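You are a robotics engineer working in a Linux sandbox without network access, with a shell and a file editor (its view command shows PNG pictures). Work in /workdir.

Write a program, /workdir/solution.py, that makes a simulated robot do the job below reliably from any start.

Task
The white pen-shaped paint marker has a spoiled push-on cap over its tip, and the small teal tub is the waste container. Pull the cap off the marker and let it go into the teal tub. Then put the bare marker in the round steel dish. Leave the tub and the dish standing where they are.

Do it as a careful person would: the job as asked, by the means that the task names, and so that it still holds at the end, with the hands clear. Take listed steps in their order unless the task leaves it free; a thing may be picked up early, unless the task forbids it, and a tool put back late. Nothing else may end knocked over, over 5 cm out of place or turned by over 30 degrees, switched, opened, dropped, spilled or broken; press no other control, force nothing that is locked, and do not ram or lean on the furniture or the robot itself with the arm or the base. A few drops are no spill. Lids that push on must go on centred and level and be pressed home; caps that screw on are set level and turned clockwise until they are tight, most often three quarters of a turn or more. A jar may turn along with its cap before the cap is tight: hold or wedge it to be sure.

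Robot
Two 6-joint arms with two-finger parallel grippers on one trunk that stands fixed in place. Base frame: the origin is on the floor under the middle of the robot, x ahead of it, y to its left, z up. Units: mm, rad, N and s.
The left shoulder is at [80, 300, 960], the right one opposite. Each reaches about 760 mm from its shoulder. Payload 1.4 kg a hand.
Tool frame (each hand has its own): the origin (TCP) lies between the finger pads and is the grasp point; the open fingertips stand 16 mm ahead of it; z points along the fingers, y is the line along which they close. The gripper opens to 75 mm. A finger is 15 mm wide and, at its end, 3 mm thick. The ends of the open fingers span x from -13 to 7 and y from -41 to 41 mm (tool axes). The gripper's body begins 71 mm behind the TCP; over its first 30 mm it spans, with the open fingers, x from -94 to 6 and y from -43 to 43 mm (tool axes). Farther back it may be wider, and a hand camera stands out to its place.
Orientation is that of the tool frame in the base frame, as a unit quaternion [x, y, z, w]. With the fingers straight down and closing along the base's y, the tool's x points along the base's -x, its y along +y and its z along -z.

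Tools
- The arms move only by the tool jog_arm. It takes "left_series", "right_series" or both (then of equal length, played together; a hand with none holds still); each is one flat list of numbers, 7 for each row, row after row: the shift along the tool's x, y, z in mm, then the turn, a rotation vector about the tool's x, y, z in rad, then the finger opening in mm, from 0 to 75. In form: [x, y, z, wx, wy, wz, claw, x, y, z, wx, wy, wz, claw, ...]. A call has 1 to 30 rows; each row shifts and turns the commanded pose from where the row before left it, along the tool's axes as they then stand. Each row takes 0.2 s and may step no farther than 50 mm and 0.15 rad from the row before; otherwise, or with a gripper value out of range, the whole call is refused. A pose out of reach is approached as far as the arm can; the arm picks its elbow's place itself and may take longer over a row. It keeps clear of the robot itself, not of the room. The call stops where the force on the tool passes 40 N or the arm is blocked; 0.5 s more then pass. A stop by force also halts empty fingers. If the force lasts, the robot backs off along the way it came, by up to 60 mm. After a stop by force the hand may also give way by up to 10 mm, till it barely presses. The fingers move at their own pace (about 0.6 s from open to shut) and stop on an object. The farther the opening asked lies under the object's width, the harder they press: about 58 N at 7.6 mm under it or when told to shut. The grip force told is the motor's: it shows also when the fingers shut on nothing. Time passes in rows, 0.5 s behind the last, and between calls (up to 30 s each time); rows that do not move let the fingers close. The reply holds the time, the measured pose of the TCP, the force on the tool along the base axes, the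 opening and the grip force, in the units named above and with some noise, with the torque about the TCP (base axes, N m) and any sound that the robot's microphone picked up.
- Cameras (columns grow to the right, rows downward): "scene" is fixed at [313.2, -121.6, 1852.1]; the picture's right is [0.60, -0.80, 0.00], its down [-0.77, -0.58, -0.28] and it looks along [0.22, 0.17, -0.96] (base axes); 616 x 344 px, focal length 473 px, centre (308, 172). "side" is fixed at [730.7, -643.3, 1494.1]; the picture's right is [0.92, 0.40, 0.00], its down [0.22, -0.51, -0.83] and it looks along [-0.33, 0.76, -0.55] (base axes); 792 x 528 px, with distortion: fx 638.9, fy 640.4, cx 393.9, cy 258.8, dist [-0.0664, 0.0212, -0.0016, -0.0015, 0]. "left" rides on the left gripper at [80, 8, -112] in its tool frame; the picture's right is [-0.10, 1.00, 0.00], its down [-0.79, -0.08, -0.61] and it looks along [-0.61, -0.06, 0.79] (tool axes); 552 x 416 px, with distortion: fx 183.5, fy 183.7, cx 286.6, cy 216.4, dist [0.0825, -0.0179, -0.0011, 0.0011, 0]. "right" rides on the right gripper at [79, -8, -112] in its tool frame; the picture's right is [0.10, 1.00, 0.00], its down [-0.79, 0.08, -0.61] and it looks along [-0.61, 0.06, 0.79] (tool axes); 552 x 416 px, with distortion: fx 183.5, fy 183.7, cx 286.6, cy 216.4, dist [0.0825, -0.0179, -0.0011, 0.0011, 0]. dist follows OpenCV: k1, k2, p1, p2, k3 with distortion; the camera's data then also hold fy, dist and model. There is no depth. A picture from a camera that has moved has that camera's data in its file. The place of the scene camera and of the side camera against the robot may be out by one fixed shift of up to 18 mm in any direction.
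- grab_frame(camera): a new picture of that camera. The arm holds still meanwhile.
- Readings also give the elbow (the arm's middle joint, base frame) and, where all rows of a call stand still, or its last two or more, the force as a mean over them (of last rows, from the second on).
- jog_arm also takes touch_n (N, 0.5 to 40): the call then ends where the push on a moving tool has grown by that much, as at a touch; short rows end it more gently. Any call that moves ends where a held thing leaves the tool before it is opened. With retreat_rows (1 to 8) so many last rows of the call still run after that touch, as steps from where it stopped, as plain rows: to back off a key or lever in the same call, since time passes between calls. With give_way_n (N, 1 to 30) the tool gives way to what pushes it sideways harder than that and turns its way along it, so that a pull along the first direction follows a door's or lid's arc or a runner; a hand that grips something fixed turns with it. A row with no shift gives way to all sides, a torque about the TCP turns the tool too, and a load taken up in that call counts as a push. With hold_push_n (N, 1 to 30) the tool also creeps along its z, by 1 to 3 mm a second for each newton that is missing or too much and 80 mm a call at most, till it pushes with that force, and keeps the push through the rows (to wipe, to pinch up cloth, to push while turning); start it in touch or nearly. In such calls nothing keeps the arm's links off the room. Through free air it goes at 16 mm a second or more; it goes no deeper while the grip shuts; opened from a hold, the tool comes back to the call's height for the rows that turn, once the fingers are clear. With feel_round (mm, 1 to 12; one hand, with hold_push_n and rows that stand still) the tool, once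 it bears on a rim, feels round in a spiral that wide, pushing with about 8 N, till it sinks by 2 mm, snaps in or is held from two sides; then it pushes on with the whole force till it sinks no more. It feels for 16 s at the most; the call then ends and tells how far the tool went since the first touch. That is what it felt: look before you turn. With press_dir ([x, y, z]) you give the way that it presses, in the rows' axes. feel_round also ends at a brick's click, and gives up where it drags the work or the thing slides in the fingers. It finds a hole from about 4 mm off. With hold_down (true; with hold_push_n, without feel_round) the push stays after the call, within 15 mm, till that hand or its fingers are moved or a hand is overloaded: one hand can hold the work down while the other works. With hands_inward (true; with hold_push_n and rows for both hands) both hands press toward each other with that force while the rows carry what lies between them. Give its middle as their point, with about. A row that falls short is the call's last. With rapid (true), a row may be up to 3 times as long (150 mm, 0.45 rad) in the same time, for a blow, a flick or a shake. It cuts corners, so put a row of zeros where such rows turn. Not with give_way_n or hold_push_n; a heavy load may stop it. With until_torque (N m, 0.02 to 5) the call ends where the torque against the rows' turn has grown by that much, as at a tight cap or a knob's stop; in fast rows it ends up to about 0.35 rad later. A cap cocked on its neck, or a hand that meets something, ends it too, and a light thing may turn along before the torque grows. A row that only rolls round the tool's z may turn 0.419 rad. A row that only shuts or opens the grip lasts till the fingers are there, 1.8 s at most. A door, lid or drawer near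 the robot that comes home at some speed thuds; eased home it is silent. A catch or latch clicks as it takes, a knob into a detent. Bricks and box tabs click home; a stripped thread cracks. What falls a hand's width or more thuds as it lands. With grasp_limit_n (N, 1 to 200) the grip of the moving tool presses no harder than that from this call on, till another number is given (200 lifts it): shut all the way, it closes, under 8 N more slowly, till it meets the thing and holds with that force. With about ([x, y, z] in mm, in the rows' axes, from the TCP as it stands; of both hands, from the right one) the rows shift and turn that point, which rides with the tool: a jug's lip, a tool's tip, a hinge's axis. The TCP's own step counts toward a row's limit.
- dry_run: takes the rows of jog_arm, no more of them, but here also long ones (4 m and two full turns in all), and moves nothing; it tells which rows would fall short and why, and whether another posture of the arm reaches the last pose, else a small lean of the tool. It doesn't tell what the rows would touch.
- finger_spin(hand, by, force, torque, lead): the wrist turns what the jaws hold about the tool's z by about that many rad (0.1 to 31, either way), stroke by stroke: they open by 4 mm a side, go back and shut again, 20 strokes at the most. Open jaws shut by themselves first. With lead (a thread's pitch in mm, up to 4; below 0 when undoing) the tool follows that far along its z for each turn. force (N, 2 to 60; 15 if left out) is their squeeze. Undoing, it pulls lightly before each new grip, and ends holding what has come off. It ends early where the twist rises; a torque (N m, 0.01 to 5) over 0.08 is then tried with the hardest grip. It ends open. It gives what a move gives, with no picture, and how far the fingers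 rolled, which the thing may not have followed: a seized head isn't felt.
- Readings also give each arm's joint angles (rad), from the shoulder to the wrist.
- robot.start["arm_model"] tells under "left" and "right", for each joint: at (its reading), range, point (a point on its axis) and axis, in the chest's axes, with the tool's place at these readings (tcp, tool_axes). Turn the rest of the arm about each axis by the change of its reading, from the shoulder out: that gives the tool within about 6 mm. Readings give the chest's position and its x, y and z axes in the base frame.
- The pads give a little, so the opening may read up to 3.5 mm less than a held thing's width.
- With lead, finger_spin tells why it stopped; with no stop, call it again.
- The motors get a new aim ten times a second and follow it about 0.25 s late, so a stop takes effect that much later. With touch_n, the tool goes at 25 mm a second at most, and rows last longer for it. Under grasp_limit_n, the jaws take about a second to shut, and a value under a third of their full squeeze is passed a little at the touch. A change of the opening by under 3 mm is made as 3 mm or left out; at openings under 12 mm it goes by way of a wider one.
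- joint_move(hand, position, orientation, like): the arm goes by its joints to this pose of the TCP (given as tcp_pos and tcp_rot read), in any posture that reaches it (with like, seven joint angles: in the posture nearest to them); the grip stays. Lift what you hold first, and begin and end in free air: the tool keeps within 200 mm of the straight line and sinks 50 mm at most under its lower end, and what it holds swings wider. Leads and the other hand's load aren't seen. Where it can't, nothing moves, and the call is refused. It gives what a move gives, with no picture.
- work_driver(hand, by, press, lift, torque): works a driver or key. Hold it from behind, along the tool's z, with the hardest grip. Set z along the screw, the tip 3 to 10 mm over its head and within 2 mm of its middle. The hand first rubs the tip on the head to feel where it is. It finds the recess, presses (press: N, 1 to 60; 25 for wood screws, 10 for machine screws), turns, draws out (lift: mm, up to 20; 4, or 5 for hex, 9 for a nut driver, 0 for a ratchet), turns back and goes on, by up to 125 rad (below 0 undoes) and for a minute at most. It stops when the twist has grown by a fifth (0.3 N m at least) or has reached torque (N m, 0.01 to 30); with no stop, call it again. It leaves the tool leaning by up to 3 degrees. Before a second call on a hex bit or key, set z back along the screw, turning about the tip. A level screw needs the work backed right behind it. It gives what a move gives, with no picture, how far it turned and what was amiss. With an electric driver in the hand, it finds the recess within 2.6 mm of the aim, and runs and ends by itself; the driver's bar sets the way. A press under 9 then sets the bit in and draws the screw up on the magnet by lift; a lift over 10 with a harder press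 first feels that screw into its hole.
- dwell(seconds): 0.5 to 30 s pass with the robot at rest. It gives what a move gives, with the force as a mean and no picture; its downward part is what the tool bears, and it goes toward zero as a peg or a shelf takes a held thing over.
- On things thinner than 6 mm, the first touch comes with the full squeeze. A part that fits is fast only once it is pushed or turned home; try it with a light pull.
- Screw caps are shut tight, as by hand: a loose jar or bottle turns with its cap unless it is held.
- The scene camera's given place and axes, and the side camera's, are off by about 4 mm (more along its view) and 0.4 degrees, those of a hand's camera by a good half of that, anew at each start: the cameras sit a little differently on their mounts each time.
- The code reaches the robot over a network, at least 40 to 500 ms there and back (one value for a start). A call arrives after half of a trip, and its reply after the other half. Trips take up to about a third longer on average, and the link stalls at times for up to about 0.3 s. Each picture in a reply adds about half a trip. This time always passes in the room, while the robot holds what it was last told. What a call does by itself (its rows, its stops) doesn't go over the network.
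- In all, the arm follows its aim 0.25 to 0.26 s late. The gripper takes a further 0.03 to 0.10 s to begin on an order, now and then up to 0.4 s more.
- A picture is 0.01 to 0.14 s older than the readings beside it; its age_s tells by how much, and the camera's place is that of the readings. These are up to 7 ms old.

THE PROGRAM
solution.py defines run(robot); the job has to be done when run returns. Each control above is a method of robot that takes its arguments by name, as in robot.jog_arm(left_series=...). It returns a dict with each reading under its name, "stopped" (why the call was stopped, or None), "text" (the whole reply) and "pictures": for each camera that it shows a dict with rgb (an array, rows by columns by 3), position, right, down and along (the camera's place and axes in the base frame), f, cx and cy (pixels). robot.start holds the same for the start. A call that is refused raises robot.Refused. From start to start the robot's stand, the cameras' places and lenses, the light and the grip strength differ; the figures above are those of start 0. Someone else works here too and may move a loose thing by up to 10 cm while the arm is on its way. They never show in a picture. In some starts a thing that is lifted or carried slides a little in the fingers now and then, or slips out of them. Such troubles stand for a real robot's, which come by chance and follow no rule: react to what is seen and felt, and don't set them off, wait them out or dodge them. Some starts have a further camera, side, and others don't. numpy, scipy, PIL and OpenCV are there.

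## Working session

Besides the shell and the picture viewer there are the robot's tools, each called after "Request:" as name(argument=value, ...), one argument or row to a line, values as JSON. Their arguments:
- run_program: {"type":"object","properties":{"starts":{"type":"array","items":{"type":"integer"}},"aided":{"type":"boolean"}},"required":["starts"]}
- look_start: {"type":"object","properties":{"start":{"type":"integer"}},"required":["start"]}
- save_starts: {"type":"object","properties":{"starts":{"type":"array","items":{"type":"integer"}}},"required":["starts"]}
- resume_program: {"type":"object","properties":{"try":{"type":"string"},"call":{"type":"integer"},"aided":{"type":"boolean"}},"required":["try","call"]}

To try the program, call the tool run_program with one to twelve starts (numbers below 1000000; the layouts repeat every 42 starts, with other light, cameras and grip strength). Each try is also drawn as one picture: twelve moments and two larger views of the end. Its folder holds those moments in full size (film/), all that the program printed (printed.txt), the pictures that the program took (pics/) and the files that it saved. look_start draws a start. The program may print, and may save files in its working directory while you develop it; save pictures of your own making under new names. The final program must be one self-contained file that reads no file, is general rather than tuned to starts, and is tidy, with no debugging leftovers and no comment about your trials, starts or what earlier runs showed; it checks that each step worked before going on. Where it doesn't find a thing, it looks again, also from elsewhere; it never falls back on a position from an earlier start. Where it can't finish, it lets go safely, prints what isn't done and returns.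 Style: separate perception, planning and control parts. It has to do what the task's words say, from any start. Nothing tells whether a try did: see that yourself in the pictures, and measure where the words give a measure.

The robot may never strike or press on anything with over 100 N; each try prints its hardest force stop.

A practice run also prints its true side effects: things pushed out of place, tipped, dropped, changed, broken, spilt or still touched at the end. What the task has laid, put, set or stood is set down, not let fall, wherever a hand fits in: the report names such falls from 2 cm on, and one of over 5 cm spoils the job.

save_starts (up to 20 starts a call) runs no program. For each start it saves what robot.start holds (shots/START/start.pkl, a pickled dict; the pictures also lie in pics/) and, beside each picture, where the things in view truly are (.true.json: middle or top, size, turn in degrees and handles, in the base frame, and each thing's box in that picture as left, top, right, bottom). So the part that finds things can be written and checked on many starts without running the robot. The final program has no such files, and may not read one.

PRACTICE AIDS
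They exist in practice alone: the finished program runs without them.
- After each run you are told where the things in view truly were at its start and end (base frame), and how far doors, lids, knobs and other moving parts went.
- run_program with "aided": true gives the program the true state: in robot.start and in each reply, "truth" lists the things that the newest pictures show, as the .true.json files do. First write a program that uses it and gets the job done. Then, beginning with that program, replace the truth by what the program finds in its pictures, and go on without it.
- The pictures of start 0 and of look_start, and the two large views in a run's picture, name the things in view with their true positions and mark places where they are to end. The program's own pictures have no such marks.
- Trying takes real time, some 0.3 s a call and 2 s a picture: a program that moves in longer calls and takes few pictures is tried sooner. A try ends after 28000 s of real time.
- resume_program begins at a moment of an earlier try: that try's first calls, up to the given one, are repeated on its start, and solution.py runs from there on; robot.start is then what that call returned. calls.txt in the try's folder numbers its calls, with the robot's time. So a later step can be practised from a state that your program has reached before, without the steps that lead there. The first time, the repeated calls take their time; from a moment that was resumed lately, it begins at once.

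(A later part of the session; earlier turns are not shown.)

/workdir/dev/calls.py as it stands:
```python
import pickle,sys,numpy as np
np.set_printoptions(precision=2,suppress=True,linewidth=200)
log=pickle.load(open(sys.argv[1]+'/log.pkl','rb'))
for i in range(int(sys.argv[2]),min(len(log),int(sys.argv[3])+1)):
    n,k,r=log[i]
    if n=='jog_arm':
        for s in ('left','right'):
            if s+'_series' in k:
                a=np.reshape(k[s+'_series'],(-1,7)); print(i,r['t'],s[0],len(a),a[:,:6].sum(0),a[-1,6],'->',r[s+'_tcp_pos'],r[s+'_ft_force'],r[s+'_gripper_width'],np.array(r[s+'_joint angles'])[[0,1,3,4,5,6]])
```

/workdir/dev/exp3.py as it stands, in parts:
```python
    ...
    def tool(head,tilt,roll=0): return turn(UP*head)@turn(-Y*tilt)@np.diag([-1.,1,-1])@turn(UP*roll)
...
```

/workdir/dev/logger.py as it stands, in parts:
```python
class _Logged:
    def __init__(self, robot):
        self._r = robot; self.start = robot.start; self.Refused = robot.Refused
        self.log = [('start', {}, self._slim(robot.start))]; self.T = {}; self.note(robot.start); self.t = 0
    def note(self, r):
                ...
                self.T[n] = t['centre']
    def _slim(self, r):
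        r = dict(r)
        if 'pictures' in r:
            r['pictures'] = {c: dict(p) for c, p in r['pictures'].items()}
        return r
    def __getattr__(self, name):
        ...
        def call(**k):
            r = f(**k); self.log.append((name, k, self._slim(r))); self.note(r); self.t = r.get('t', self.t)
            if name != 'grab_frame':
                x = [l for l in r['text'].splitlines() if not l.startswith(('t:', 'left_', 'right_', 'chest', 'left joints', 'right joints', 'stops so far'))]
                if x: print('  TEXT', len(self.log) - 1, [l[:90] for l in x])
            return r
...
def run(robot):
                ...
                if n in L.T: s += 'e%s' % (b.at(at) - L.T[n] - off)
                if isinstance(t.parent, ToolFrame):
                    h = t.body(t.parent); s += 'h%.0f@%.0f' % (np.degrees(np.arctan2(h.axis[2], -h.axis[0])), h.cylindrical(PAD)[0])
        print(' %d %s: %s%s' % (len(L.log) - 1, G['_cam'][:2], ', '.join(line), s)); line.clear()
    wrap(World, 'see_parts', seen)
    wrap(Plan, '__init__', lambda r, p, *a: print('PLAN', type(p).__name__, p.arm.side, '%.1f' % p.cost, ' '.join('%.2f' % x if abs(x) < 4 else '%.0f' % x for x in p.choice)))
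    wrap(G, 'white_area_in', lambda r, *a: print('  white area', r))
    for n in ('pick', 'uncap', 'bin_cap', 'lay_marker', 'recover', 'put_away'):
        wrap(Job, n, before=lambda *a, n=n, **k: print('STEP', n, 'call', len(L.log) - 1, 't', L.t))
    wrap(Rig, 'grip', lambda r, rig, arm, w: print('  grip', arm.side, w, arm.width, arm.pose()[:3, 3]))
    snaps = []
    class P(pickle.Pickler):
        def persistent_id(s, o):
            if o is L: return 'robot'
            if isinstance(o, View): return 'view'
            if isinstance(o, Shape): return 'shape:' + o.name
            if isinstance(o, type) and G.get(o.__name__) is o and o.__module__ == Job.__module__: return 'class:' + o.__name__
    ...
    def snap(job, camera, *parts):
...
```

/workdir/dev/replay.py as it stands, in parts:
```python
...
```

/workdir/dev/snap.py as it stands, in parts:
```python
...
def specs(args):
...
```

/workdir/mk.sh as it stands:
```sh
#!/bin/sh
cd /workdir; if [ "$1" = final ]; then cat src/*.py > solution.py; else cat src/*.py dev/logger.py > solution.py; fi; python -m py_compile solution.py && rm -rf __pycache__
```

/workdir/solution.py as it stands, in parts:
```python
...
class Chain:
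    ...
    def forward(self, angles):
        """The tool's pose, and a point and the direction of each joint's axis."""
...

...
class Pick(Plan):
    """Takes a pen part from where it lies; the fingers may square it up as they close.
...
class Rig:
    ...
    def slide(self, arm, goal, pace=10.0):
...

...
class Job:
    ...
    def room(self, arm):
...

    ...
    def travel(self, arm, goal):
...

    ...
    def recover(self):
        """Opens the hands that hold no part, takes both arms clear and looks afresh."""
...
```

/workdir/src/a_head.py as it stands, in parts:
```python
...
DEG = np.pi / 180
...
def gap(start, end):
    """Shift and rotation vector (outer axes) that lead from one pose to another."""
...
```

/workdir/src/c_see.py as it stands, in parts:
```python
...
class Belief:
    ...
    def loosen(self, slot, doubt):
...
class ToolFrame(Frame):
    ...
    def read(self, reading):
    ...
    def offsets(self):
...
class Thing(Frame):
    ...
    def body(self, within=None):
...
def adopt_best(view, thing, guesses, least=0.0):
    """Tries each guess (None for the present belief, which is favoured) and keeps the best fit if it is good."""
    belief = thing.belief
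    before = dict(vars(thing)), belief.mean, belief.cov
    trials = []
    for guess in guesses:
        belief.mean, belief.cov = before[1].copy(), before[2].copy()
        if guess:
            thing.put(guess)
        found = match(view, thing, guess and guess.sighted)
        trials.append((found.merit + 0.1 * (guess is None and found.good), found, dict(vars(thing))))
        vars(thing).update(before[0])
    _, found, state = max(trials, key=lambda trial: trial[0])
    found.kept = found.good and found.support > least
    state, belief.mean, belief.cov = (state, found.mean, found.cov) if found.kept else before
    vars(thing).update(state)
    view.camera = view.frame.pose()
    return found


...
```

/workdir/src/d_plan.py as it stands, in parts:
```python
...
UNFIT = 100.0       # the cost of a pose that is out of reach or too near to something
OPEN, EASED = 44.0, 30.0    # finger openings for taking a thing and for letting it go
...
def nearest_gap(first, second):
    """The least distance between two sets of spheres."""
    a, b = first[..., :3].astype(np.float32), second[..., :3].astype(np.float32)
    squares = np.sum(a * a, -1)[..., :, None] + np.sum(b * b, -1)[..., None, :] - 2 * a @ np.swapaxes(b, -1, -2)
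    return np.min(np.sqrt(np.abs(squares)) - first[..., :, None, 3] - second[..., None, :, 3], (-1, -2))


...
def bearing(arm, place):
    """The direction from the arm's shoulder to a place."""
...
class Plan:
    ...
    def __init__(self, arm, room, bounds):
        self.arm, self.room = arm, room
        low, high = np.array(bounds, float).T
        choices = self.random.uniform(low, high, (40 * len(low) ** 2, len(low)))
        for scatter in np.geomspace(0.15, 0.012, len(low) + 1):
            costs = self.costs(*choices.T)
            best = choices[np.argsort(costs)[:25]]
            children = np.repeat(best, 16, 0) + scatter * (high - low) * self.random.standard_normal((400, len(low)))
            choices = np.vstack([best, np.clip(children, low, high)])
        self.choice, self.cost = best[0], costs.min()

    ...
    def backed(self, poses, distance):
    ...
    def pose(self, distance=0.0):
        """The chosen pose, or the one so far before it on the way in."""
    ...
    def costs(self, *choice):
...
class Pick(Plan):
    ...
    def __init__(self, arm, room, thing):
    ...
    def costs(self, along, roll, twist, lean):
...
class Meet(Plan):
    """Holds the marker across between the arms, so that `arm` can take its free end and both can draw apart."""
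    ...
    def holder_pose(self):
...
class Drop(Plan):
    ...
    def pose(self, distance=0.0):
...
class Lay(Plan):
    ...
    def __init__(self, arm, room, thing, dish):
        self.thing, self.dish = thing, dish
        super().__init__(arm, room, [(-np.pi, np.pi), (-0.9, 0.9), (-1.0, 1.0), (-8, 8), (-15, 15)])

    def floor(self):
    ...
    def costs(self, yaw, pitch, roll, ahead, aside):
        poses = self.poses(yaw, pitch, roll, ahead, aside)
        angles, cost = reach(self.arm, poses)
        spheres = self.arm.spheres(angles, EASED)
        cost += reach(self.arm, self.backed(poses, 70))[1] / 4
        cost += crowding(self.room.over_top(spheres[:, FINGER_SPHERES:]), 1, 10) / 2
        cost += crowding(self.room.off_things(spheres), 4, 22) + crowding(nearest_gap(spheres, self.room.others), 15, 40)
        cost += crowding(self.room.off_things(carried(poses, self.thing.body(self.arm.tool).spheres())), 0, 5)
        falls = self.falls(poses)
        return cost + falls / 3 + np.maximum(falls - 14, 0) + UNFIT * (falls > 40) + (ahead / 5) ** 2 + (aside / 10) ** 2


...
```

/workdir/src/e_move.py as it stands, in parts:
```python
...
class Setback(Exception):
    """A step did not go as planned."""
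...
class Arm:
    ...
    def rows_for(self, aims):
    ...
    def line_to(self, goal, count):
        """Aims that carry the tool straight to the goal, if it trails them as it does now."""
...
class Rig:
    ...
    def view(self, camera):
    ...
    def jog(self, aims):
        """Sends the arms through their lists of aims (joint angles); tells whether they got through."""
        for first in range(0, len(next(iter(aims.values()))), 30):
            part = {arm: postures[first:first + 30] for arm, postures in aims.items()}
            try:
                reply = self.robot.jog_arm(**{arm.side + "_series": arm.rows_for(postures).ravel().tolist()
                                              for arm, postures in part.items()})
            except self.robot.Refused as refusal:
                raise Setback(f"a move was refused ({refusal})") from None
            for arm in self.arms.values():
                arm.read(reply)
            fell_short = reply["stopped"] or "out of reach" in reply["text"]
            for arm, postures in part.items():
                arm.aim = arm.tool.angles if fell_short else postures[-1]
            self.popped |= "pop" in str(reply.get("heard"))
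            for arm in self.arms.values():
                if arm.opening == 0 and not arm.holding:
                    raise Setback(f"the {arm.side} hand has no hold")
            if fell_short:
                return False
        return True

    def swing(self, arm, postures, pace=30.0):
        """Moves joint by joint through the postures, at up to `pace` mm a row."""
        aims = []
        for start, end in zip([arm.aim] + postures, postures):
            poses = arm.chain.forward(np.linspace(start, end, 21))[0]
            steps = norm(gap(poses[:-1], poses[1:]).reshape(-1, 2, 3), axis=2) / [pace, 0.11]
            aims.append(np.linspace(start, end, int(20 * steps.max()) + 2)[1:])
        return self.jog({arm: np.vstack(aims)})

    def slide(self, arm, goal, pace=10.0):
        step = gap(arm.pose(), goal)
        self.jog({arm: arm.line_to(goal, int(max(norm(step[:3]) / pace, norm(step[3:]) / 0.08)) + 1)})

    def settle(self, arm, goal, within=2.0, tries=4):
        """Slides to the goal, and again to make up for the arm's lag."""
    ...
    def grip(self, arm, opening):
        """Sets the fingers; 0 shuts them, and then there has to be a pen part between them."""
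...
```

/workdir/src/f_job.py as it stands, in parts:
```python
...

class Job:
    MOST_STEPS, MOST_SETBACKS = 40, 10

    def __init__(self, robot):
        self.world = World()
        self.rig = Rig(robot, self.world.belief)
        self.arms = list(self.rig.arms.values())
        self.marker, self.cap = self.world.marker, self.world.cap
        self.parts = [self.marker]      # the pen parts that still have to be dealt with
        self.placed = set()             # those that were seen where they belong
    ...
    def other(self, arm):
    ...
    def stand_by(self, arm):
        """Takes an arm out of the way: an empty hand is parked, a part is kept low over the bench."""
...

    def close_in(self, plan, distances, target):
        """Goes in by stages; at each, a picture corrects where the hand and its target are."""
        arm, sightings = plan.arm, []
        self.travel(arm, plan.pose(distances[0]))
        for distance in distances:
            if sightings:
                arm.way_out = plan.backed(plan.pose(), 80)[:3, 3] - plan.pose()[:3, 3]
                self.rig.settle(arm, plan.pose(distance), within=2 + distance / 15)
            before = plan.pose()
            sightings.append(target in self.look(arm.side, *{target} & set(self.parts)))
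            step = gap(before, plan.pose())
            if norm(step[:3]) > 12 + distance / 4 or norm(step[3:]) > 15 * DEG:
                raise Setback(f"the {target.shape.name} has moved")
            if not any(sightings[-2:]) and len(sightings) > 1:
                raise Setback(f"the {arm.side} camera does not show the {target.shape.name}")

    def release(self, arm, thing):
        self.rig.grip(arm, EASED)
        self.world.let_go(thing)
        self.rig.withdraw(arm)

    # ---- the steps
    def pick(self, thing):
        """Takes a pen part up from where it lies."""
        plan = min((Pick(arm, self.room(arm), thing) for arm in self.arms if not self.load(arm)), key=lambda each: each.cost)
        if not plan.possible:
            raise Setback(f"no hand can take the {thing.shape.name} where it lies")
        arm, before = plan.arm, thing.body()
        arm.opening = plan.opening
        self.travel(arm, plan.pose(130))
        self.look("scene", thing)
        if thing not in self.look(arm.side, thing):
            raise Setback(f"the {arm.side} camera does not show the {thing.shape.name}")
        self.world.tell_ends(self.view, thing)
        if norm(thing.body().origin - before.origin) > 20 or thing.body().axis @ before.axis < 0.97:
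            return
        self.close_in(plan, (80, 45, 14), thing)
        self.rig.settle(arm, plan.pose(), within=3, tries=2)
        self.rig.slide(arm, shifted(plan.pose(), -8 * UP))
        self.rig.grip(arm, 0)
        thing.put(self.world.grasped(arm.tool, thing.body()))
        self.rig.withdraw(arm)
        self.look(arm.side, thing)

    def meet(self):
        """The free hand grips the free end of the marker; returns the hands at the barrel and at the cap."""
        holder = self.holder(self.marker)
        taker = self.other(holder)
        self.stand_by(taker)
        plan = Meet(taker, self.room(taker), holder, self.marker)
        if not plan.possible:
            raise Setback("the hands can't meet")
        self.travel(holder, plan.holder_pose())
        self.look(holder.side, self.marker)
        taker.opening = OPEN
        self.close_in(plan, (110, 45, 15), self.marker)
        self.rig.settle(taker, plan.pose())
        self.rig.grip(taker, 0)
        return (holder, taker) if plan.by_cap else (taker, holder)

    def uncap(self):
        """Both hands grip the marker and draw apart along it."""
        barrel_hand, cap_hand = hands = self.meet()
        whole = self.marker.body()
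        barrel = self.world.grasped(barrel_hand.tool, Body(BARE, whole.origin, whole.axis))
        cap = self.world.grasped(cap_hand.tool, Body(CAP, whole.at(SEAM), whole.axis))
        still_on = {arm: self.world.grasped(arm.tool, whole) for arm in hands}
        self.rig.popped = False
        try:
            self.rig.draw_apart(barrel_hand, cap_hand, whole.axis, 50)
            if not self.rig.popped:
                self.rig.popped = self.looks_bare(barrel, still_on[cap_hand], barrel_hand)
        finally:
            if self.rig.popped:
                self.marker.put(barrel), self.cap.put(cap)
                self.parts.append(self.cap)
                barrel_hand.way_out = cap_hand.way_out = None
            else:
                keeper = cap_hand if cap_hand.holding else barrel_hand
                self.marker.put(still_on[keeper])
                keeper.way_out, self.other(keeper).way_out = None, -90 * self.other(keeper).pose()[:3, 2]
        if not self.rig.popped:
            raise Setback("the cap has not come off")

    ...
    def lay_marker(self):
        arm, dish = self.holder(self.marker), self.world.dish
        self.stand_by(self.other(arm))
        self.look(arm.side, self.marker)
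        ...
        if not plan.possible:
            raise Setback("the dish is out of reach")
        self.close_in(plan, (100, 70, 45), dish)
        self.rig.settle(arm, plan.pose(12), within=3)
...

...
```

View /workdir/dev/m1.png

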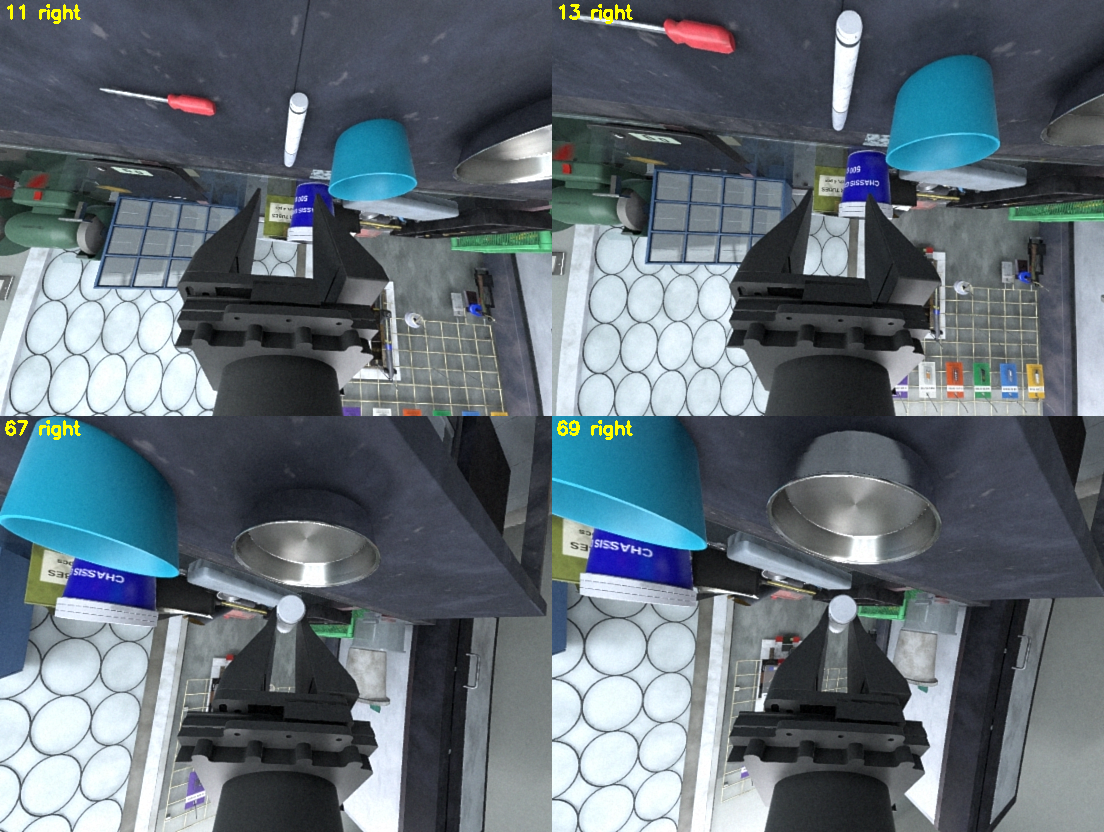

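```bash
cd /workdir && cat > dev/dbg.py <<'EOF'
exec(open('dev/snap.py').read())
np.set_printoptions(precision=1)
for run,i,job,cam,parts,p,T in specs(sys.argv[1:]):
    arm=job.rig.arms[cam]; w=job.world; v=job.rig.view(cam); P0=arm.pose(); o0=arm.tool.offsets.copy(); sd=np.sqrt(np.diag(w.belief.cov)[arm.tool.slot])
    w.belief.loosen(arm.tool.slot,3*DEG); r=[adopt_best(v,t,[None]).support for t in [w.tub,w.dish,w.tub,w.dish]+list(parts)]
    g=gap(P0,arm.pose()); print(i,np.round(r,2).tolist(),'shift',g[:3],g[3:]/DEG,'q',arm.tool.angles/DEG,'off',o0/DEG,'->',arm.tool.offsets/DEG)
EOF
python dev/dbg.py 016_start106:11,13,23,25,27,30,67,69,72,84,86,88; python dev/calls.py runs/016_start106 66 71 | cut -c1-200
```

```text
11 [1.0, 0.71, 1.0, 0.71, 0.91] shift [-12.2  -5.6 -30.2] [-1.3  6.2 -0.1] q [ 9.6 47.3 27.3 55.1 93.4  5.3] off [0.1 1.5 0.3 1.8 1.6 0.7] -> [-0.3  2.6  2.2  5.1  1.6  0.4]
13 [1.0, 0.59, 1.0, 0.59, 0.92] shift [ 4.3  1.6 32.2] [ 1.4 -3.8  0.5] q [ 9.6 51.3 27.6 47.3 92.9  5.3] off [-0.5  5.3 -1.5  4.   2.   0.1] -> [-0.7  5.9 -8.1  6.   1.   0.2]
23 [1.0, 0.84, 1.0, 0.84, 0.94] shift [ 1.3 -3.4  0.9] [0.5 0.4 0.5] q [10.  44.  34.3 50.9 93.6  4.6] off [-0.3  4.6 -3.9  3.6  2.1  0.4] -> [-0.9  5.7 -6.1  5.1  0.9 -0.1]
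25 [1.0, 0.66, 1.0, 0.66, 1.0] shift [ 2.8  0.7 11.1] [ 0.4 -0.6  0.3] q [10.  43.5 48.2 37.9 93.7  4.9] off [-0.5  4.3 -3.8  3.7  1.6  0.2] -> [-0.5  5.4 -7.9  6.1  1.2  0.2]
27 [1.0, 1.0, 1.0, 1.0, 1.0] shift [-2.7 -0.7 -2.1] [0.  1.2 0. ] q [10.2 43.3 58.2 28.2 94.9  5.2] off [-0.3  4.6 -6.7  5.2  1.9  0.3] -> [-0.3  5.1 -7.9  7.1  1.7  0.4]
30 [0.96, 0.93, 0.96, 0.93, 1.0] shift [-0.2  3.3  2.6] [0.1 0.3 0.3] q [ 9.9 47.9 57.2 24.3 94.1  5.1] off [-0.3  4.6 -6.2  5.4  1.9  0.3] -> [ 0.   5.1 -7.9  7.   1.8  0.4]
67 [1.0, 0.86, 1.0, 0.87] shift [ 1.4 -6.3 -5.3] [-0.8  0.7 -0. ] q [30.7 53.9 28.9 41.2 90.  -1.7] off [ 0.7  3.2 -3.8  4.8  2.6  1.1] -> [ 0.1  3.4 -3.7  5.5  2.4  0.5]
69 [1.0, 0.84, 1.0, 0.84] shift [ 4.4  1.3 13.4] [ 1.  -1.7 -0.3] q [31.5 50.1 39.4 30.7 89.9 -1.8] off [ 0.2  3.3 -3.5  5.3  2.5  0.6] -> [ 0.1  3.6 -5.9  5.4  2.8  0.7]
72 [1.0, 0.77, 1.0, 0.77] shift [3.7 1.1 5.3] [ 0.4 -0.5  0. ] q [31.4 52.  42.5 26.4 89.6 -1.7] off [ 0.2  3.3 -3.5  5.3  2.5  0.6] -> [ 0.1  4.5 -6.6  6.6  2.3  0.6]
84 [1.0, 0.86, 1.0, 0.86] shift [ 2.  -4.5 -2.5] [-0.4  0.2 -0.2] q [31.  53.3 29.9 41.6 89.1 -2. ] off [ 0.6  3.5 -4.7  5.7  2.4  0.9] -> [ 0.2  3.6 -4.6  5.8  2.4  0.5]
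86 [1.0, 0.83, 1.0, 0.84] shift [ 3.6  0.5 11.7] [ 0.8 -1.4 -0.4] q [31.1 51.8 37.3 32.2 89.  -2. ] off [ 0.2  3.6 -4.6  5.9  2.3  0.5] -> [ 0.1  3.8 -6.6  6.   2.6  0.7]
88 [1.0, 0.7, 1.0, 0.69] shift [ 4.8 -0.1  1.6] [ 0.2 -0.3 -0.9] q [31.1 51.3 44.7 25.9 88.3 -2.1] off [ 0.2  3.6 -4.6  5.9  2.3  0.5] -> [ 0.1  5.1 -7.7  7.1  2.9  0.9]
66 110.8 r 16 [-67.86 237.62 -35.28  -0.42  -0.12  -0.34] 0.0 -> [613.8, 27.1, 1038.5] [10.9, 6.9, 2.7] 16.2 [ 0.54  0.93  0.51  0.72  1.57 -0.03]
68 112.1 r 2 [ 1.72  9.3  11.07 -0.01 -0.06 -0.  ] 0.0 -> [617.0, 40.0, 1032.6] [12.5, 7.0, 3.4] 16.2 [ 0.55  0.87  0.69  0.54  1.57 -0.03]
70 114.1 r 4 [22.91  0.2  22.4   0.    0.01  0.  ] 0.0 -> [622.1, 43.7, 1017.2] [4.5, 2.1, 1.9] 16.2 [ 0.55  0.87  0.77  0.44  1.57 -0.03]
71 115.2 r 2 [12.61 -1.07  9.49 -0.    0.03  0.  ] 0.0 -> [624.3, 44.1, 1002.9] [7.7, 5.0, 3.2] 16.2 [ 0.55  0.91  0.74  0.46  1.56 -0.03]
```

```bash
cd /workdir && python dev/calls.py runs/016_start106 9 12 | cut -c1-200; python dev/calls.py runs/016_start106 21 29 | cut -c1-200; cat > dev/exp4.py <<'EOF'

def run(robot):
    np.set_printoptions(precision=1, suppress=True, linewidth=200)
    job = Job(robot); job.recover(); arm = job.arms[1]; w = job.world
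    plan = Pick(arm, job.room(arm), job.marker)
    def look(tag):
        w.belief.loosen(arm.tool.slot, 3 * DEG); v = job.rig.view('right')
        r = [round(adopt_best(v, t, [None]).support, 2) for t in [w.tub, w.marker, w.tub, w.marker]]
        g = gap(arm.chain.forward(arm.tool.angles)[0], arm.pose())
        print(tag, r[2:], 'q', arm.tool.angles[1:4] / DEG, 'off', arm.tool.offsets[1:4] / DEG, g[:3], g[4] / DEG)
    job.travel(arm, plan.pose(130))
    for k in range(3): look('a'); robot.dwell(seconds=0.7)
    for d in (80, 45, 80, 130, 80, 45):
        job.rig.slide(arm, plan.pose(d)); look(str(d)); robot.dwell(seconds=1); look('   ')
EOF
cat src/*.py dev/exp4.py > solution.py
```

```text
9 14.4 r 12 [-210.32  103.62  153.86   -0.06   -0.34   -0.02] 44.188487707929475 -> [644.9, -206.7, 1078.5] [-10.4, -2.3, -4.0] 44.0 [0.17 0.83 0.46 0.96 1.63 0.09]
12 16.3 r 2 [-6.15  2.68 37.29 -0.02 -0.07  0.01] 44.188487707929475 -> [674.9, -200.7, 1056.5] [-9.9, -2.3, -5.2] 44.0 [0.17 0.89 0.48 0.83 1.62 0.09]
21 30.2 r 11 [-181.39   90.66  185.26   -0.03   -0.23   -0.02] 44.23692134123685 -> [644.3, -204.4, 1081.7] [-9.9, -3.0, -6.0] 44.0 [0.17 0.76 0.58 0.88 1.63 0.08]
24 32.0 r 2 [34.75  0.82 44.64  0.01  0.    0.  ] 44.23692134123685 -> [656.1, -202.2, 1013.3] [13.6, 2.1, 4.3] 44.0 [0.17 0.76 0.85 0.67 1.64 0.09]
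26 33.9 r 5 [30.74 -0.96 32.    0.01  0.01  0.  ] 44.23692134123685 -> [661.8, -201.5, 974.2] [-0.4, -1.3, -0.9] 44.0 [0.18 0.76 1.02 0.49 1.66 0.09]
28 35.6 r 4 [13.25 -0.63 30.39 -0.01 -0.    0.  ] 44.23692134123685 -> [673.8, -199.8, 949.2] [-7.8, -1.6, -0.7] 44.0 [0.17 0.82 1.01 0.43 1.64 0.09]
29 36.4 r 1 [ 1.52 -1.46  5.02  0.   -0.   -0.  ] 44.23692134123685 -> [677.5, -200.1, 945.3] [-11.5, -1.1, -1.3] 44.0 [0.17 0.83 1.   0.42 1.64 0.09]
```

Request:
run_program(
  starts=[106],
  aided=true,
)

```text
start 106: the program ran to its end; ended at 44 s after 39 calls; force stops 0; side effects: none; picture: runs/017_start106/film.png
truly, at the start (base frame, mm): paint marker middle [715.0, -203.0, 909.0], turned -88.0 degrees; steel parts dish middle [660.0, 60.0, 921.0], turned -90.0 degrees; red screwdriver middle [690.0, -350.0, 906.0], turned -90.0 degrees; teal wash tub middle [720.0, -100.0, 935.0], turned -90.0 degrees; marker cap middle [767.0, -201.0, 909.0], turned -88.0 degrees
truly, at the end (base frame, mm): paint marker middle [715.0, -203.0, 909.0], turned -88.0 degrees; steel parts dish middle [660.0, 60.0, 921.0], turned -90.0 degrees; marker cap middle [767.0, -201.0, 909.0], turned -88.0 degrees; teal wash tub middle [720.0, -100.0, 935.0], turned -90.0 degrees; red screwdriver middle [690.0, -350.0, 906.0], turned -90.0 degrees; empty grease tub middle [922.0, -124.0, 965.0], turned -60.0 degrees; empty grease tub middle [922.0, -124.0, 956.0], turned -90.0 degrees; empty grease tub middle [922.0, -124.0, 974.0], turned -30.0 degrees; small ring spanner middle [994.0, -68.0, 903.0], turned 82.0 degrees; fuse set box middle [915.0, -10.0, 715.0], turned -93.0 degrees; rubber grommet middle [1012.0, 27.0, 924.0], turned -91.0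 degrees; counting scale tare button middle [884.0, -555.0, 919.0], slid to -0.0 (shut 0.0, open 2.0); counting scale middle [970.0, -500.0, 909.0], turned -90.0 degrees; white packing bag middle [1100.0, -145.0, 1016.0]; inner tube carton middle [1115.0, -175.0, 958.0], turned -90.0 degrees; gasket pouch middle [1081.0, -21.0, 984.0]
truly, parts that move: counting scale tare button slides from 0 (shut) to 2 (open) mm: -0 at the start, -0 to -0 on the way, -0 at the end
a [np.float64(1.0), np.float64(0.92)] q [45.2 32.2 52.5] off [1.9 1.2 3.7] [-10.   -8.6 -35. ] 6.519009260510413
a [np.float64(1.0), np.float64(0.93)] q [45.3 32.  52.5] off [1.  0.2 2.9] [ -6.7  -8.5 -18. ] 3.8847259772499103
a [np.float64(1.0), np.float64(0.93)] q [45.3 31.9 52.6] off [1.  0.1 3. ] [ -6.8  -8.5 -18. ] 3.904277312210306
80 [np.float64(1.0), np.float64(1.0)] q [46.9 43.2 40.3] off [ 2.5 -3.   4.7] [ -5.5  -7.5 -16.6] 3.954685708265861
    [np.float64(1.0), np.float64(1.0)] q [46.8 43.3 40.2] off [ 2.8 -3.7  5.1] [ -5.3  -7.4 -16.5] 4.035804441945617
45 [np.float64(1.0), np.float64(1.0)] q [46.6 52.7 30.4] off [ 2.7 -3.4  4.8] [ -4.5  -6.2 -16.6] 3.896314844581645
    [np.float64(1.0), np.float64(1.0)] q [46.6 52.8 30.1] off [ 2.8 -3.4  4.8] [ -4.3  -5.4 -16.8] 3.8712865835703414
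80 [np.float64(1.0), np.float64(1.0)] q [44.  49.2 36.4] off [ 3.1 -4.   5.4] [ -4.5  -5.8 -17.1] 4.17941075395905
    [np.float64(1.0), np.float64(1.0)] q [44.  49.3 36.3] off [ 3.1 -4.2  5.5] [ -4.2  -5.9 -16.7] 4.159255827061226
130 [np.float64(1.0), np.float64(0.95)] q [42.  38.  48.4] off [ 2.6 -3.3  4.9] [ -4.6  -8.3 -16.5] 3.995970135572569
    [np.float64(1.0), np.float64(0.95)] q [42.  38.  48.4] off [ 2.3 -2.8  4.5] [ -4.8  -8.2 -16.5] 3.9065085913151654
80 [np.float64(1.0), np.float64(1.0)] q [43.2 48.1 37.5] off [ 2.8 -4.   5.3] [ -4.1  -7.8 -14.5] 3.9044701571551728
    [np.float64(1.0), np.float64(1.0)] q [43.2 48.1 37.5] off [ 3.  -4.3  5.5] [ -4.   -7.9 -14.9] 3.9957178164526677
45 [np.float64(1.0), np.float64(1.0)] q [46.6 52.7 30.9] off [ 2.9 -4.   5.2] [ -4.   -6.  -14.9] 3.801761700590912
    [np.float64(1.0), np.float64(1.0)] q [46.6 52.7 30.9] off [ 2.9 -4.1  5.3] [ -4.   -5.9 -14.9] 3.8125463424378885
```

```bash
cd /workdir && sed -n '/STEP uncap/,$p' runs/016_start109/out.txt | grep -vE " (sc|si):|PLAN Wait|grip .* (30|44)" | cut -c1-150 | head -50; sed -n '/STEP lay_marker/,$p' runs/016_start102/out.txt | cut -c1-150 | head -9
```

```text
STEP uncap call 24 t 36.0
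PLAN Meet left 8.3 628 -120 1008 1.71 0.13 -1.32 0.15 -0.49
 26 ri: tub 1.00/1.0/2, mk 0.23/0.6/0!, mk* 0.93/0.9/1 [ 655. -178.  992.]h78@26
 28 le: tub 0.92/0.9/4, dish 0.90/0.2/4!, mk 0.76/0.8/8 [ 660. -178.  990.]h79@24
Setback: the left hand stays 16 mm off its goal.
STEP recover call 32 t 65.1
  grip right 0 16.2 [ 638. -210.  994.]
 39 le: tub 0.85/1.0/0, dish 0.90/1.0/0
 40 ri: tub 1.00/1.0/0
STEP uncap call 40 t 74.3
PLAN Meet left 7.7 647 -30 1009 1.38 -0.03 -0.84 -0.15 -0.17
 42 ri: tub 1.00/0.5/2, mk 0.55/0.9/1!, mk* 0.72/0.6/4 [ 624.  -86. 1023.]h58@26
 44 le: tub 0.81/0.7/1, dish 0.93/0.9/2, mk 0.54/0.7/4!, mk* 0.78/0.7/2 [ 634.  -85. 1016.]h83@25
Setback: the capped marker has moved.
STEP recover call 44 t 97.5
  grip right 0 16.2 [ 626. -122. 1017.]
 51 le: tub 0.85/1.0/0, dish 0.89/1.0/0
 52 ri: tub 1.00/1.0/1
STEP uncap call 52 t 114.5
PLAN Meet left 8.3 648 -31 1011 1.35 -0.05 -1.42 0.41 -0.18
 54 ri: tub 1.00/0.7/5, mk 0.61/0.9/7!, mk* 0.61/0.9/7!, mk 0.61/0.9/7 [ 649.  -88. 1010.]h79@25
 56 le: tub 0.89/0.8/1, dish 0.97/0.6/1, mk 0.97/0.8/1 [ 650.  -88. 1009.]h79@24
 58 le: tub 0.84/0.9/1, dish 0.90/0.4/1, mk 0.93/0.8/1 [ 650.  -88. 1009.]h78@24
 60 le: tub 0.79/0.9/7, dish 0.98/0.3/1, mk 0.79/0.8/0 [ 649.  -89. 1009.]h78@24
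  grip left 0 17.3 [ 654.  -40. 1009.]
  TEXT 66 ['heard: pop']
STEP bin_cap call 67 t 156.0
PLAN Drop left 15.9 -14 5 144 -0.50 1.66 -0.28 -1.69
 71 le: tub 0.99/1.0/1, dish 0.97/0.2/0!
 73 le: tub 0.99/0.8/0, dish 0.32/0.0/0!
  TEXT 77 ['heard: thud']
  white area 699
 82 le: tub 0.85/1.0/0, dish 0.91/1.0/1
 83 ri: tub 1.00/1.0/2
STEP lay_marker call 83 t 194.1
 84 ri: tub 1.00/1.0/0, bare 0.64/0.9/2!, bare* 0.64/0.9/2!, bare 0.64/0.9/2 [ 675. -221.  964.]h80@26
PLAN Lay right 3.7 0.55 -0.32 -0.02 1.04 -0.34
 86 ri: tub 1.00/0.5/1, dish 0.80/1.0/1
 88 ri: tub 1.00/0.5/2, dish 0.79/1.0/2
 90 ri: tub 1.00/0.6/0
 97 ri: tub 1.00/0.5/1, dish 0.76/1.0/0, bare 0.98/0.6/2 [670.  50. 919.]
 101 le: tub 0.85/1.0/0, dish 0.85/1.0/1
 102 ri: tub 1.00/0.9/2, dish 0.70/1.0/1
STEP put_away call 102 t 226.3
STEP put_away call 102 t 226.3
Done: the cap is in the tub and the marker in the dish.
STEP lay_marker call 54 t 98.4
 55 ri: tub 1.00/1.0/0, bare 0.93/0.7/1 [ 671. -221.  952.]h48@28
PLAN Lay right 8.0 -0.44 -0.38 1.00 2.49 2.68
 57 ri: tub 0.98/0.5/2, dish 0.94/1.0/1
 59 ri: tub 0.97/0.3/0, dish 0.89/1.0/1
 61 ri: tub 0.89/0.3/1!, dish 0.83/0.9/8
  grip right 30.0 30.2 [633.  73. 952.]
 66 ri: tub 0.91/0.4/1, dish 0.94/0.9/2, bare 0.86/0.8/6 [669.  81. 923.]
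 68 sc: tub 1.00/1.0/1, dish 0.98/1.0/0
```

```bash
cd /workdir && python - <<'EOF'
p='src/e_move.py'; s=open(p).read()
old=s[s.index("    def swing("):s.index("    def slide(")]
new='''    def swing(self, arm, postures):
        """Moves joint by joint through the postures, easing in and out; then lets the soft arm stop swaying."""
        for end in postures:
            poses = arm.chain.forward(np.linspace(arm.aim, end, 21))[0]
            rows = 20 * np.max(norm(gap(poses[:-1], poses[1:]).reshape(-1, 2, 3), axis=2) / [22, 0.08])
            legs = int(rows / 24) + 1
            ease = np.r_[(1 - np.cos(np.linspace(0, np.pi, int(rows / legs) + 4)[1:])) / 2, np.ones(3)]
            for stop in np.linspace(arm.aim, end, legs + 1)[1:]:
                if not self.jog({arm: arm.aim + np.outer(ease, stop - arm.aim)}):
                    return False
        return True

'''
s=s.replace(old,new)
old=s[s.index("        for first in range(0, len(next(iter(aims.values()))), 30):"):s.index("    def swing(")]
new='''        try:
            reply = self.robot.jog_arm(**{arm.side + "_series": arm.rows_for(postures).ravel().tolist()
                                          for arm, postures in aims.items()})
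        except self.robot.Refused as refusal:
            raise Setback(f"a move was refused ({refusal})") from None
        fell_short = reply["stopped"] or "out of reach" in reply["text"]
        self.popped |= "pop" in str(reply.get("heard"))
        for arm in self.arms.values():
            arm.read(reply)
            if arm in aims:
                arm.aim = arm.tool.angles if fell_short else aims[arm][-1]
        for arm in self.arms.values():
            if arm.opening == 0 and not arm.holding:
                raise Setback(f"the {arm.side} hand has no hold")
        return not fell_short

'''
s=s.replace(old,new)
s=s.replace('''        self.jog({arm: arm.line_to(goal, int(max(norm(step[:3]) / pace, norm(step[3:]) / 0.08)) + 1)})''','''        self.jog({arm: arm.line_to(goal, min(int(max(norm(step[:3]) / pace, norm(step[3:]) / 0.08)) + 1, 30))})''')
open(p,'w').write(s)

p='src/d_plan.py'; s=open(p).read()
s=s.replace('''    a, b = first[..., :3].astype(np.float32), second[..., :3].astype(np.float32)
    squares''','''    first, second = first.astype(np.float32), second.astype(np.float32)
    a, b = first[..., :3], second[..., :3]
    squares''')
s=s.replace('''            costs = self.costs(*choices.T)
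''','''            costs = np.concatenate([self.costs(*batch.T) for batch in np.array_split(choices, len(choices) // 200)])
''')
s=s.replace('''        super().__init__(arm, room, [(-np.pi, np.pi), (-0.9, 0.9), (-1.0, 1.0), (-8, 8), (-15, 15)])''','''        yaw = bearing(arm, self.floor()) + np.pi * (thing.body(arm.tool).axis @ [-1, 0, 1] < 0)
        super().__init__(arm, room, [(yaw - 1.2, yaw + 1.2), (-0.9, 0.9), (-1.0, 1.0), (-8, 8), (-15, 15)])''')
s=s.replace('''        return cost + falls / 3 + np.maximum(falls - 14, 0) + UNFIT * (falls > 40) + (ahead / 5) ** 2 + (aside / 10) ** 2''','''        cost += falls / 3 + np.maximum(falls - 14, 0) + UNFIT * (falls > 40)
        return cost + 3 * roll ** 2 + (ahead / 5) ** 2 + (aside / 10) ** 2''')
open(p,'w').write(s)

p='src/c_see.py'; s=open(p).read()
s=s.replace("0.1 * (guess is None and found.good)","0.1 * (guess is None and found.support > 0.45)")
open(p,'w').write(s)

p='src/f_job.py'; s=open(p).read()
old=s[s.index("    def close_in("):s.index("    def release(")]
new='''    def close_in(self, plan, distances, target):
        """Goes in by stages; at each, a picture corrects where the hand and its target are."""
        arm, seen = plan.arm, set()
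        self.travel(arm, plan.pose(distances[0]))
        for stage, distance in enumerate(distances):
            if stage:
                arm.way_out = plan.backed(plan.pose(), 80)[:3, 3] - plan.pose()[:3, 3]
                self.rig.settle(arm, plan.pose(distance), within=2 + distance / 15)
            before = plan.pose()
            if target in self.parts:
                seen |= self.look(arm.side, target)
            else:
                self.look("scene")
                seen |= self.look(arm.side)
            step = gap(before, plan.pose())
            if norm(step[:3]) > 12 + distance / 4 or norm(step[3:]) > 15 * DEG:
                raise Setback(f"the {target.shape.name} has moved")
            if stage and target not in seen:
                raise Setback(f"the {arm.side} camera does not show the {target.shape.name}")

'''
s=s.replace(old,new)
old=s[s.index("    def meet("):s.index("        whole = self.marker.body()")]
new='''    def uncap(self):
        """The free hand grips the free end of the marker, and both hands draw apart along it."""
        holder = self.holder(self.marker)
        taker, before = self.other(holder), self.marker.body(holder.tool)
        self.stand_by(taker)
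        plan = Meet(taker, self.room(taker), holder, self.marker)
        if not plan.possible:
            raise Setback("the hands can't meet")
        self.travel(holder, plan.holder_pose())
        self.look(holder.side, self.marker)
        if differ(self.marker.body(holder.tool), before):
            return
        taker.opening = OPEN
        self.close_in(plan, (110, 45, 15), self.marker)
        self.rig.settle(taker, plan.pose())
        self.rig.grip(taker, 0)
        self.pull(*((holder, taker) if plan.by_cap else (taker, holder)))

    def pull(self, barrel_hand, cap_hand):
'''
s=s.replace(old,new).replace("for arm in hands}","for arm in (barrel_hand, cap_hand)}")
s=s.replace("        if norm(thing.body().origin - before.origin) > 20 or thing.body().axis @ before.axis < 0.97:\n","        if differ(thing.body(), before):\n")
s=s.replace('''class Job:
''','''def differ(first, second):
    """Whether a body lies so unlike it did that a plan for it has to be made anew."""
    return norm(first.origin - second.origin) > 20 or first.axis @ second.axis < np.cos(13 * DEG)


class Job:
''')
s=s.replace("self.close_in(plan, (100, 70, 45), dish)","self.close_in(plan, (110, 80, 45), dish)")
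open(p,'w').write(s)
EOF
./mk.sh; /usr/bin/time -v python dev/plans.py 3 1 2>&1 | grep -E "^ +[A-Z]|Maximum res" | grep -vP "^\t[^M]"
```

```text
(no output)
```

```bash
cd /workdir && python - <<'EOF'
import sys,resource
sys.argv=['x','3','1']
exec(open('dev/plans.py').read())
print(resource.getrusage(resource.RUSAGE_SELF).ru_maxrss/1e3,'MB')
EOF
```

```text
3 [ 723.99 -202.69  908.7 ] {}
   Pick right 4.5 [32.05 -0.01 -0.    0.79] J3 0.75 1.8s 
   Meet left 9.3 [ 636.4  -111.06 1014.78    1.71    0.15   -0.77   -0.38   -0.54] J3 0.92 5.6s 51 36
   Wait right 0.4 [-1.25 -0.08  0.81  0.29  0.8   0.01] J3 1.02 1.1s 
   Drop left 14.5 [ -9.48   4.82 136.64  -0.43   1.61  -0.34  -1.6 ] J3 0.60 3.9s 
   Lay right 6.4 [ 0.57  0.16  0.01 -0.23 -1.03] J3 0.71 1.3s tilt 55 fall 8 rim 9 cam 11
1 [ 673.99 -152.69  908.7 ] {}
   Pick right 1.9 [49.12  0.02  0.01  0.78] J3 0.99 1.7s 
   Meet left 7.4 [ 582.83 -133.79  981.37    1.62    0.16   -0.47   -0.61   -0.56] J3 1.20 6.5s 34 36
   Wait right 1.9 [  0.83 -14.28   0.     0.75   0.89   0.56] J3 1.13 1.2s 
   Drop left 7.6 [-5.75 -0.37 90.51 -0.48  1.26 -0.02 -0.55] J3 0.99 4.4s 
   Lay right 4.7 [ 0.61  0.21  0.01 -0.21  0.3 ] J3 0.78 1.3s tilt 57 fall 11 rim 20 cam 9
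140.624 MB
```

```bash
cd /workdir && python - <<'EOF'
p='dev/logger.py'; s=open(p).read()
s=s.replace('''            r = f(**k); self.log.append''','''            if name == 'jog_arm' and FAULT: k = self.fault(k)
            r = f(**k); self.log.append''')
s=s.replace('''    def _slim(self, r):''','''    def fault(self, k):
        if not hasattr(self, 'rng'):
            self.rng = np.random.default_rng(int(abs(self.start['left_tcp_pos'][0] * 1e3 + self.start['right_tcp_pos'][1] * 10)))
            self.kind = FAULT[self.rng.integers(len(FAULT))]; self.left = self.rng.integers(self.kind[2])
        step, side, _ = self.kind; key = side + '_series'
        if self.step == step and len(k) == 1 and key in k and k[key][6] == 0 and len(k[key]) > 35:
            self.left -= 1
            if self.left == -1:
                a = np.reshape(k[key], (-1, 7)); i = self.rng.integers(len(a) - 3); a = a[:i + 2].copy(); a[i:, 6] = 30
                a = np.vstack([a, np.zeros((2, 7))]); print('Setback injected', self.kind, i); return {key: a.ravel().tolist()}
        return k
    def _slim(self, r):''')
s=s.replace("self.note(robot.start); self.t = 0","self.note(robot.start); self.t = 0; self.step = None")
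s=s.replace("before=lambda *a, n=n, **k: print('STEP', n, 'call', len(L.log) - 1, 't', L.t))","before=lambda *a, n=n, **k: (setattr(L, 'step', n), print('STEP', n, 'call', len(L.log) - 1, 't', L.t)))")
s="\nFAULT = []\n"+s
open(p,'w').write(s)
EOF
cat > mkf.sh <<'EOF'
#!/bin/sh
cd /workdir; ./mk.sh; sed -i "s/^FAULT = \[\]/FAULT = $1/" solution.py
EOF
chmod +x mkf.sh; ./mkf.sh "[('uncap','right',1),('bin_cap','right',1),('bin_cap','left',2),('lay_marker','right',2)]"; grep -n "^FAULT" solution.py
```

```text
1506:FAULT = [('uncap','right',1),('bin_cap','right',1),('bin_cap','left',2),('lay_marker','right',2)]
```

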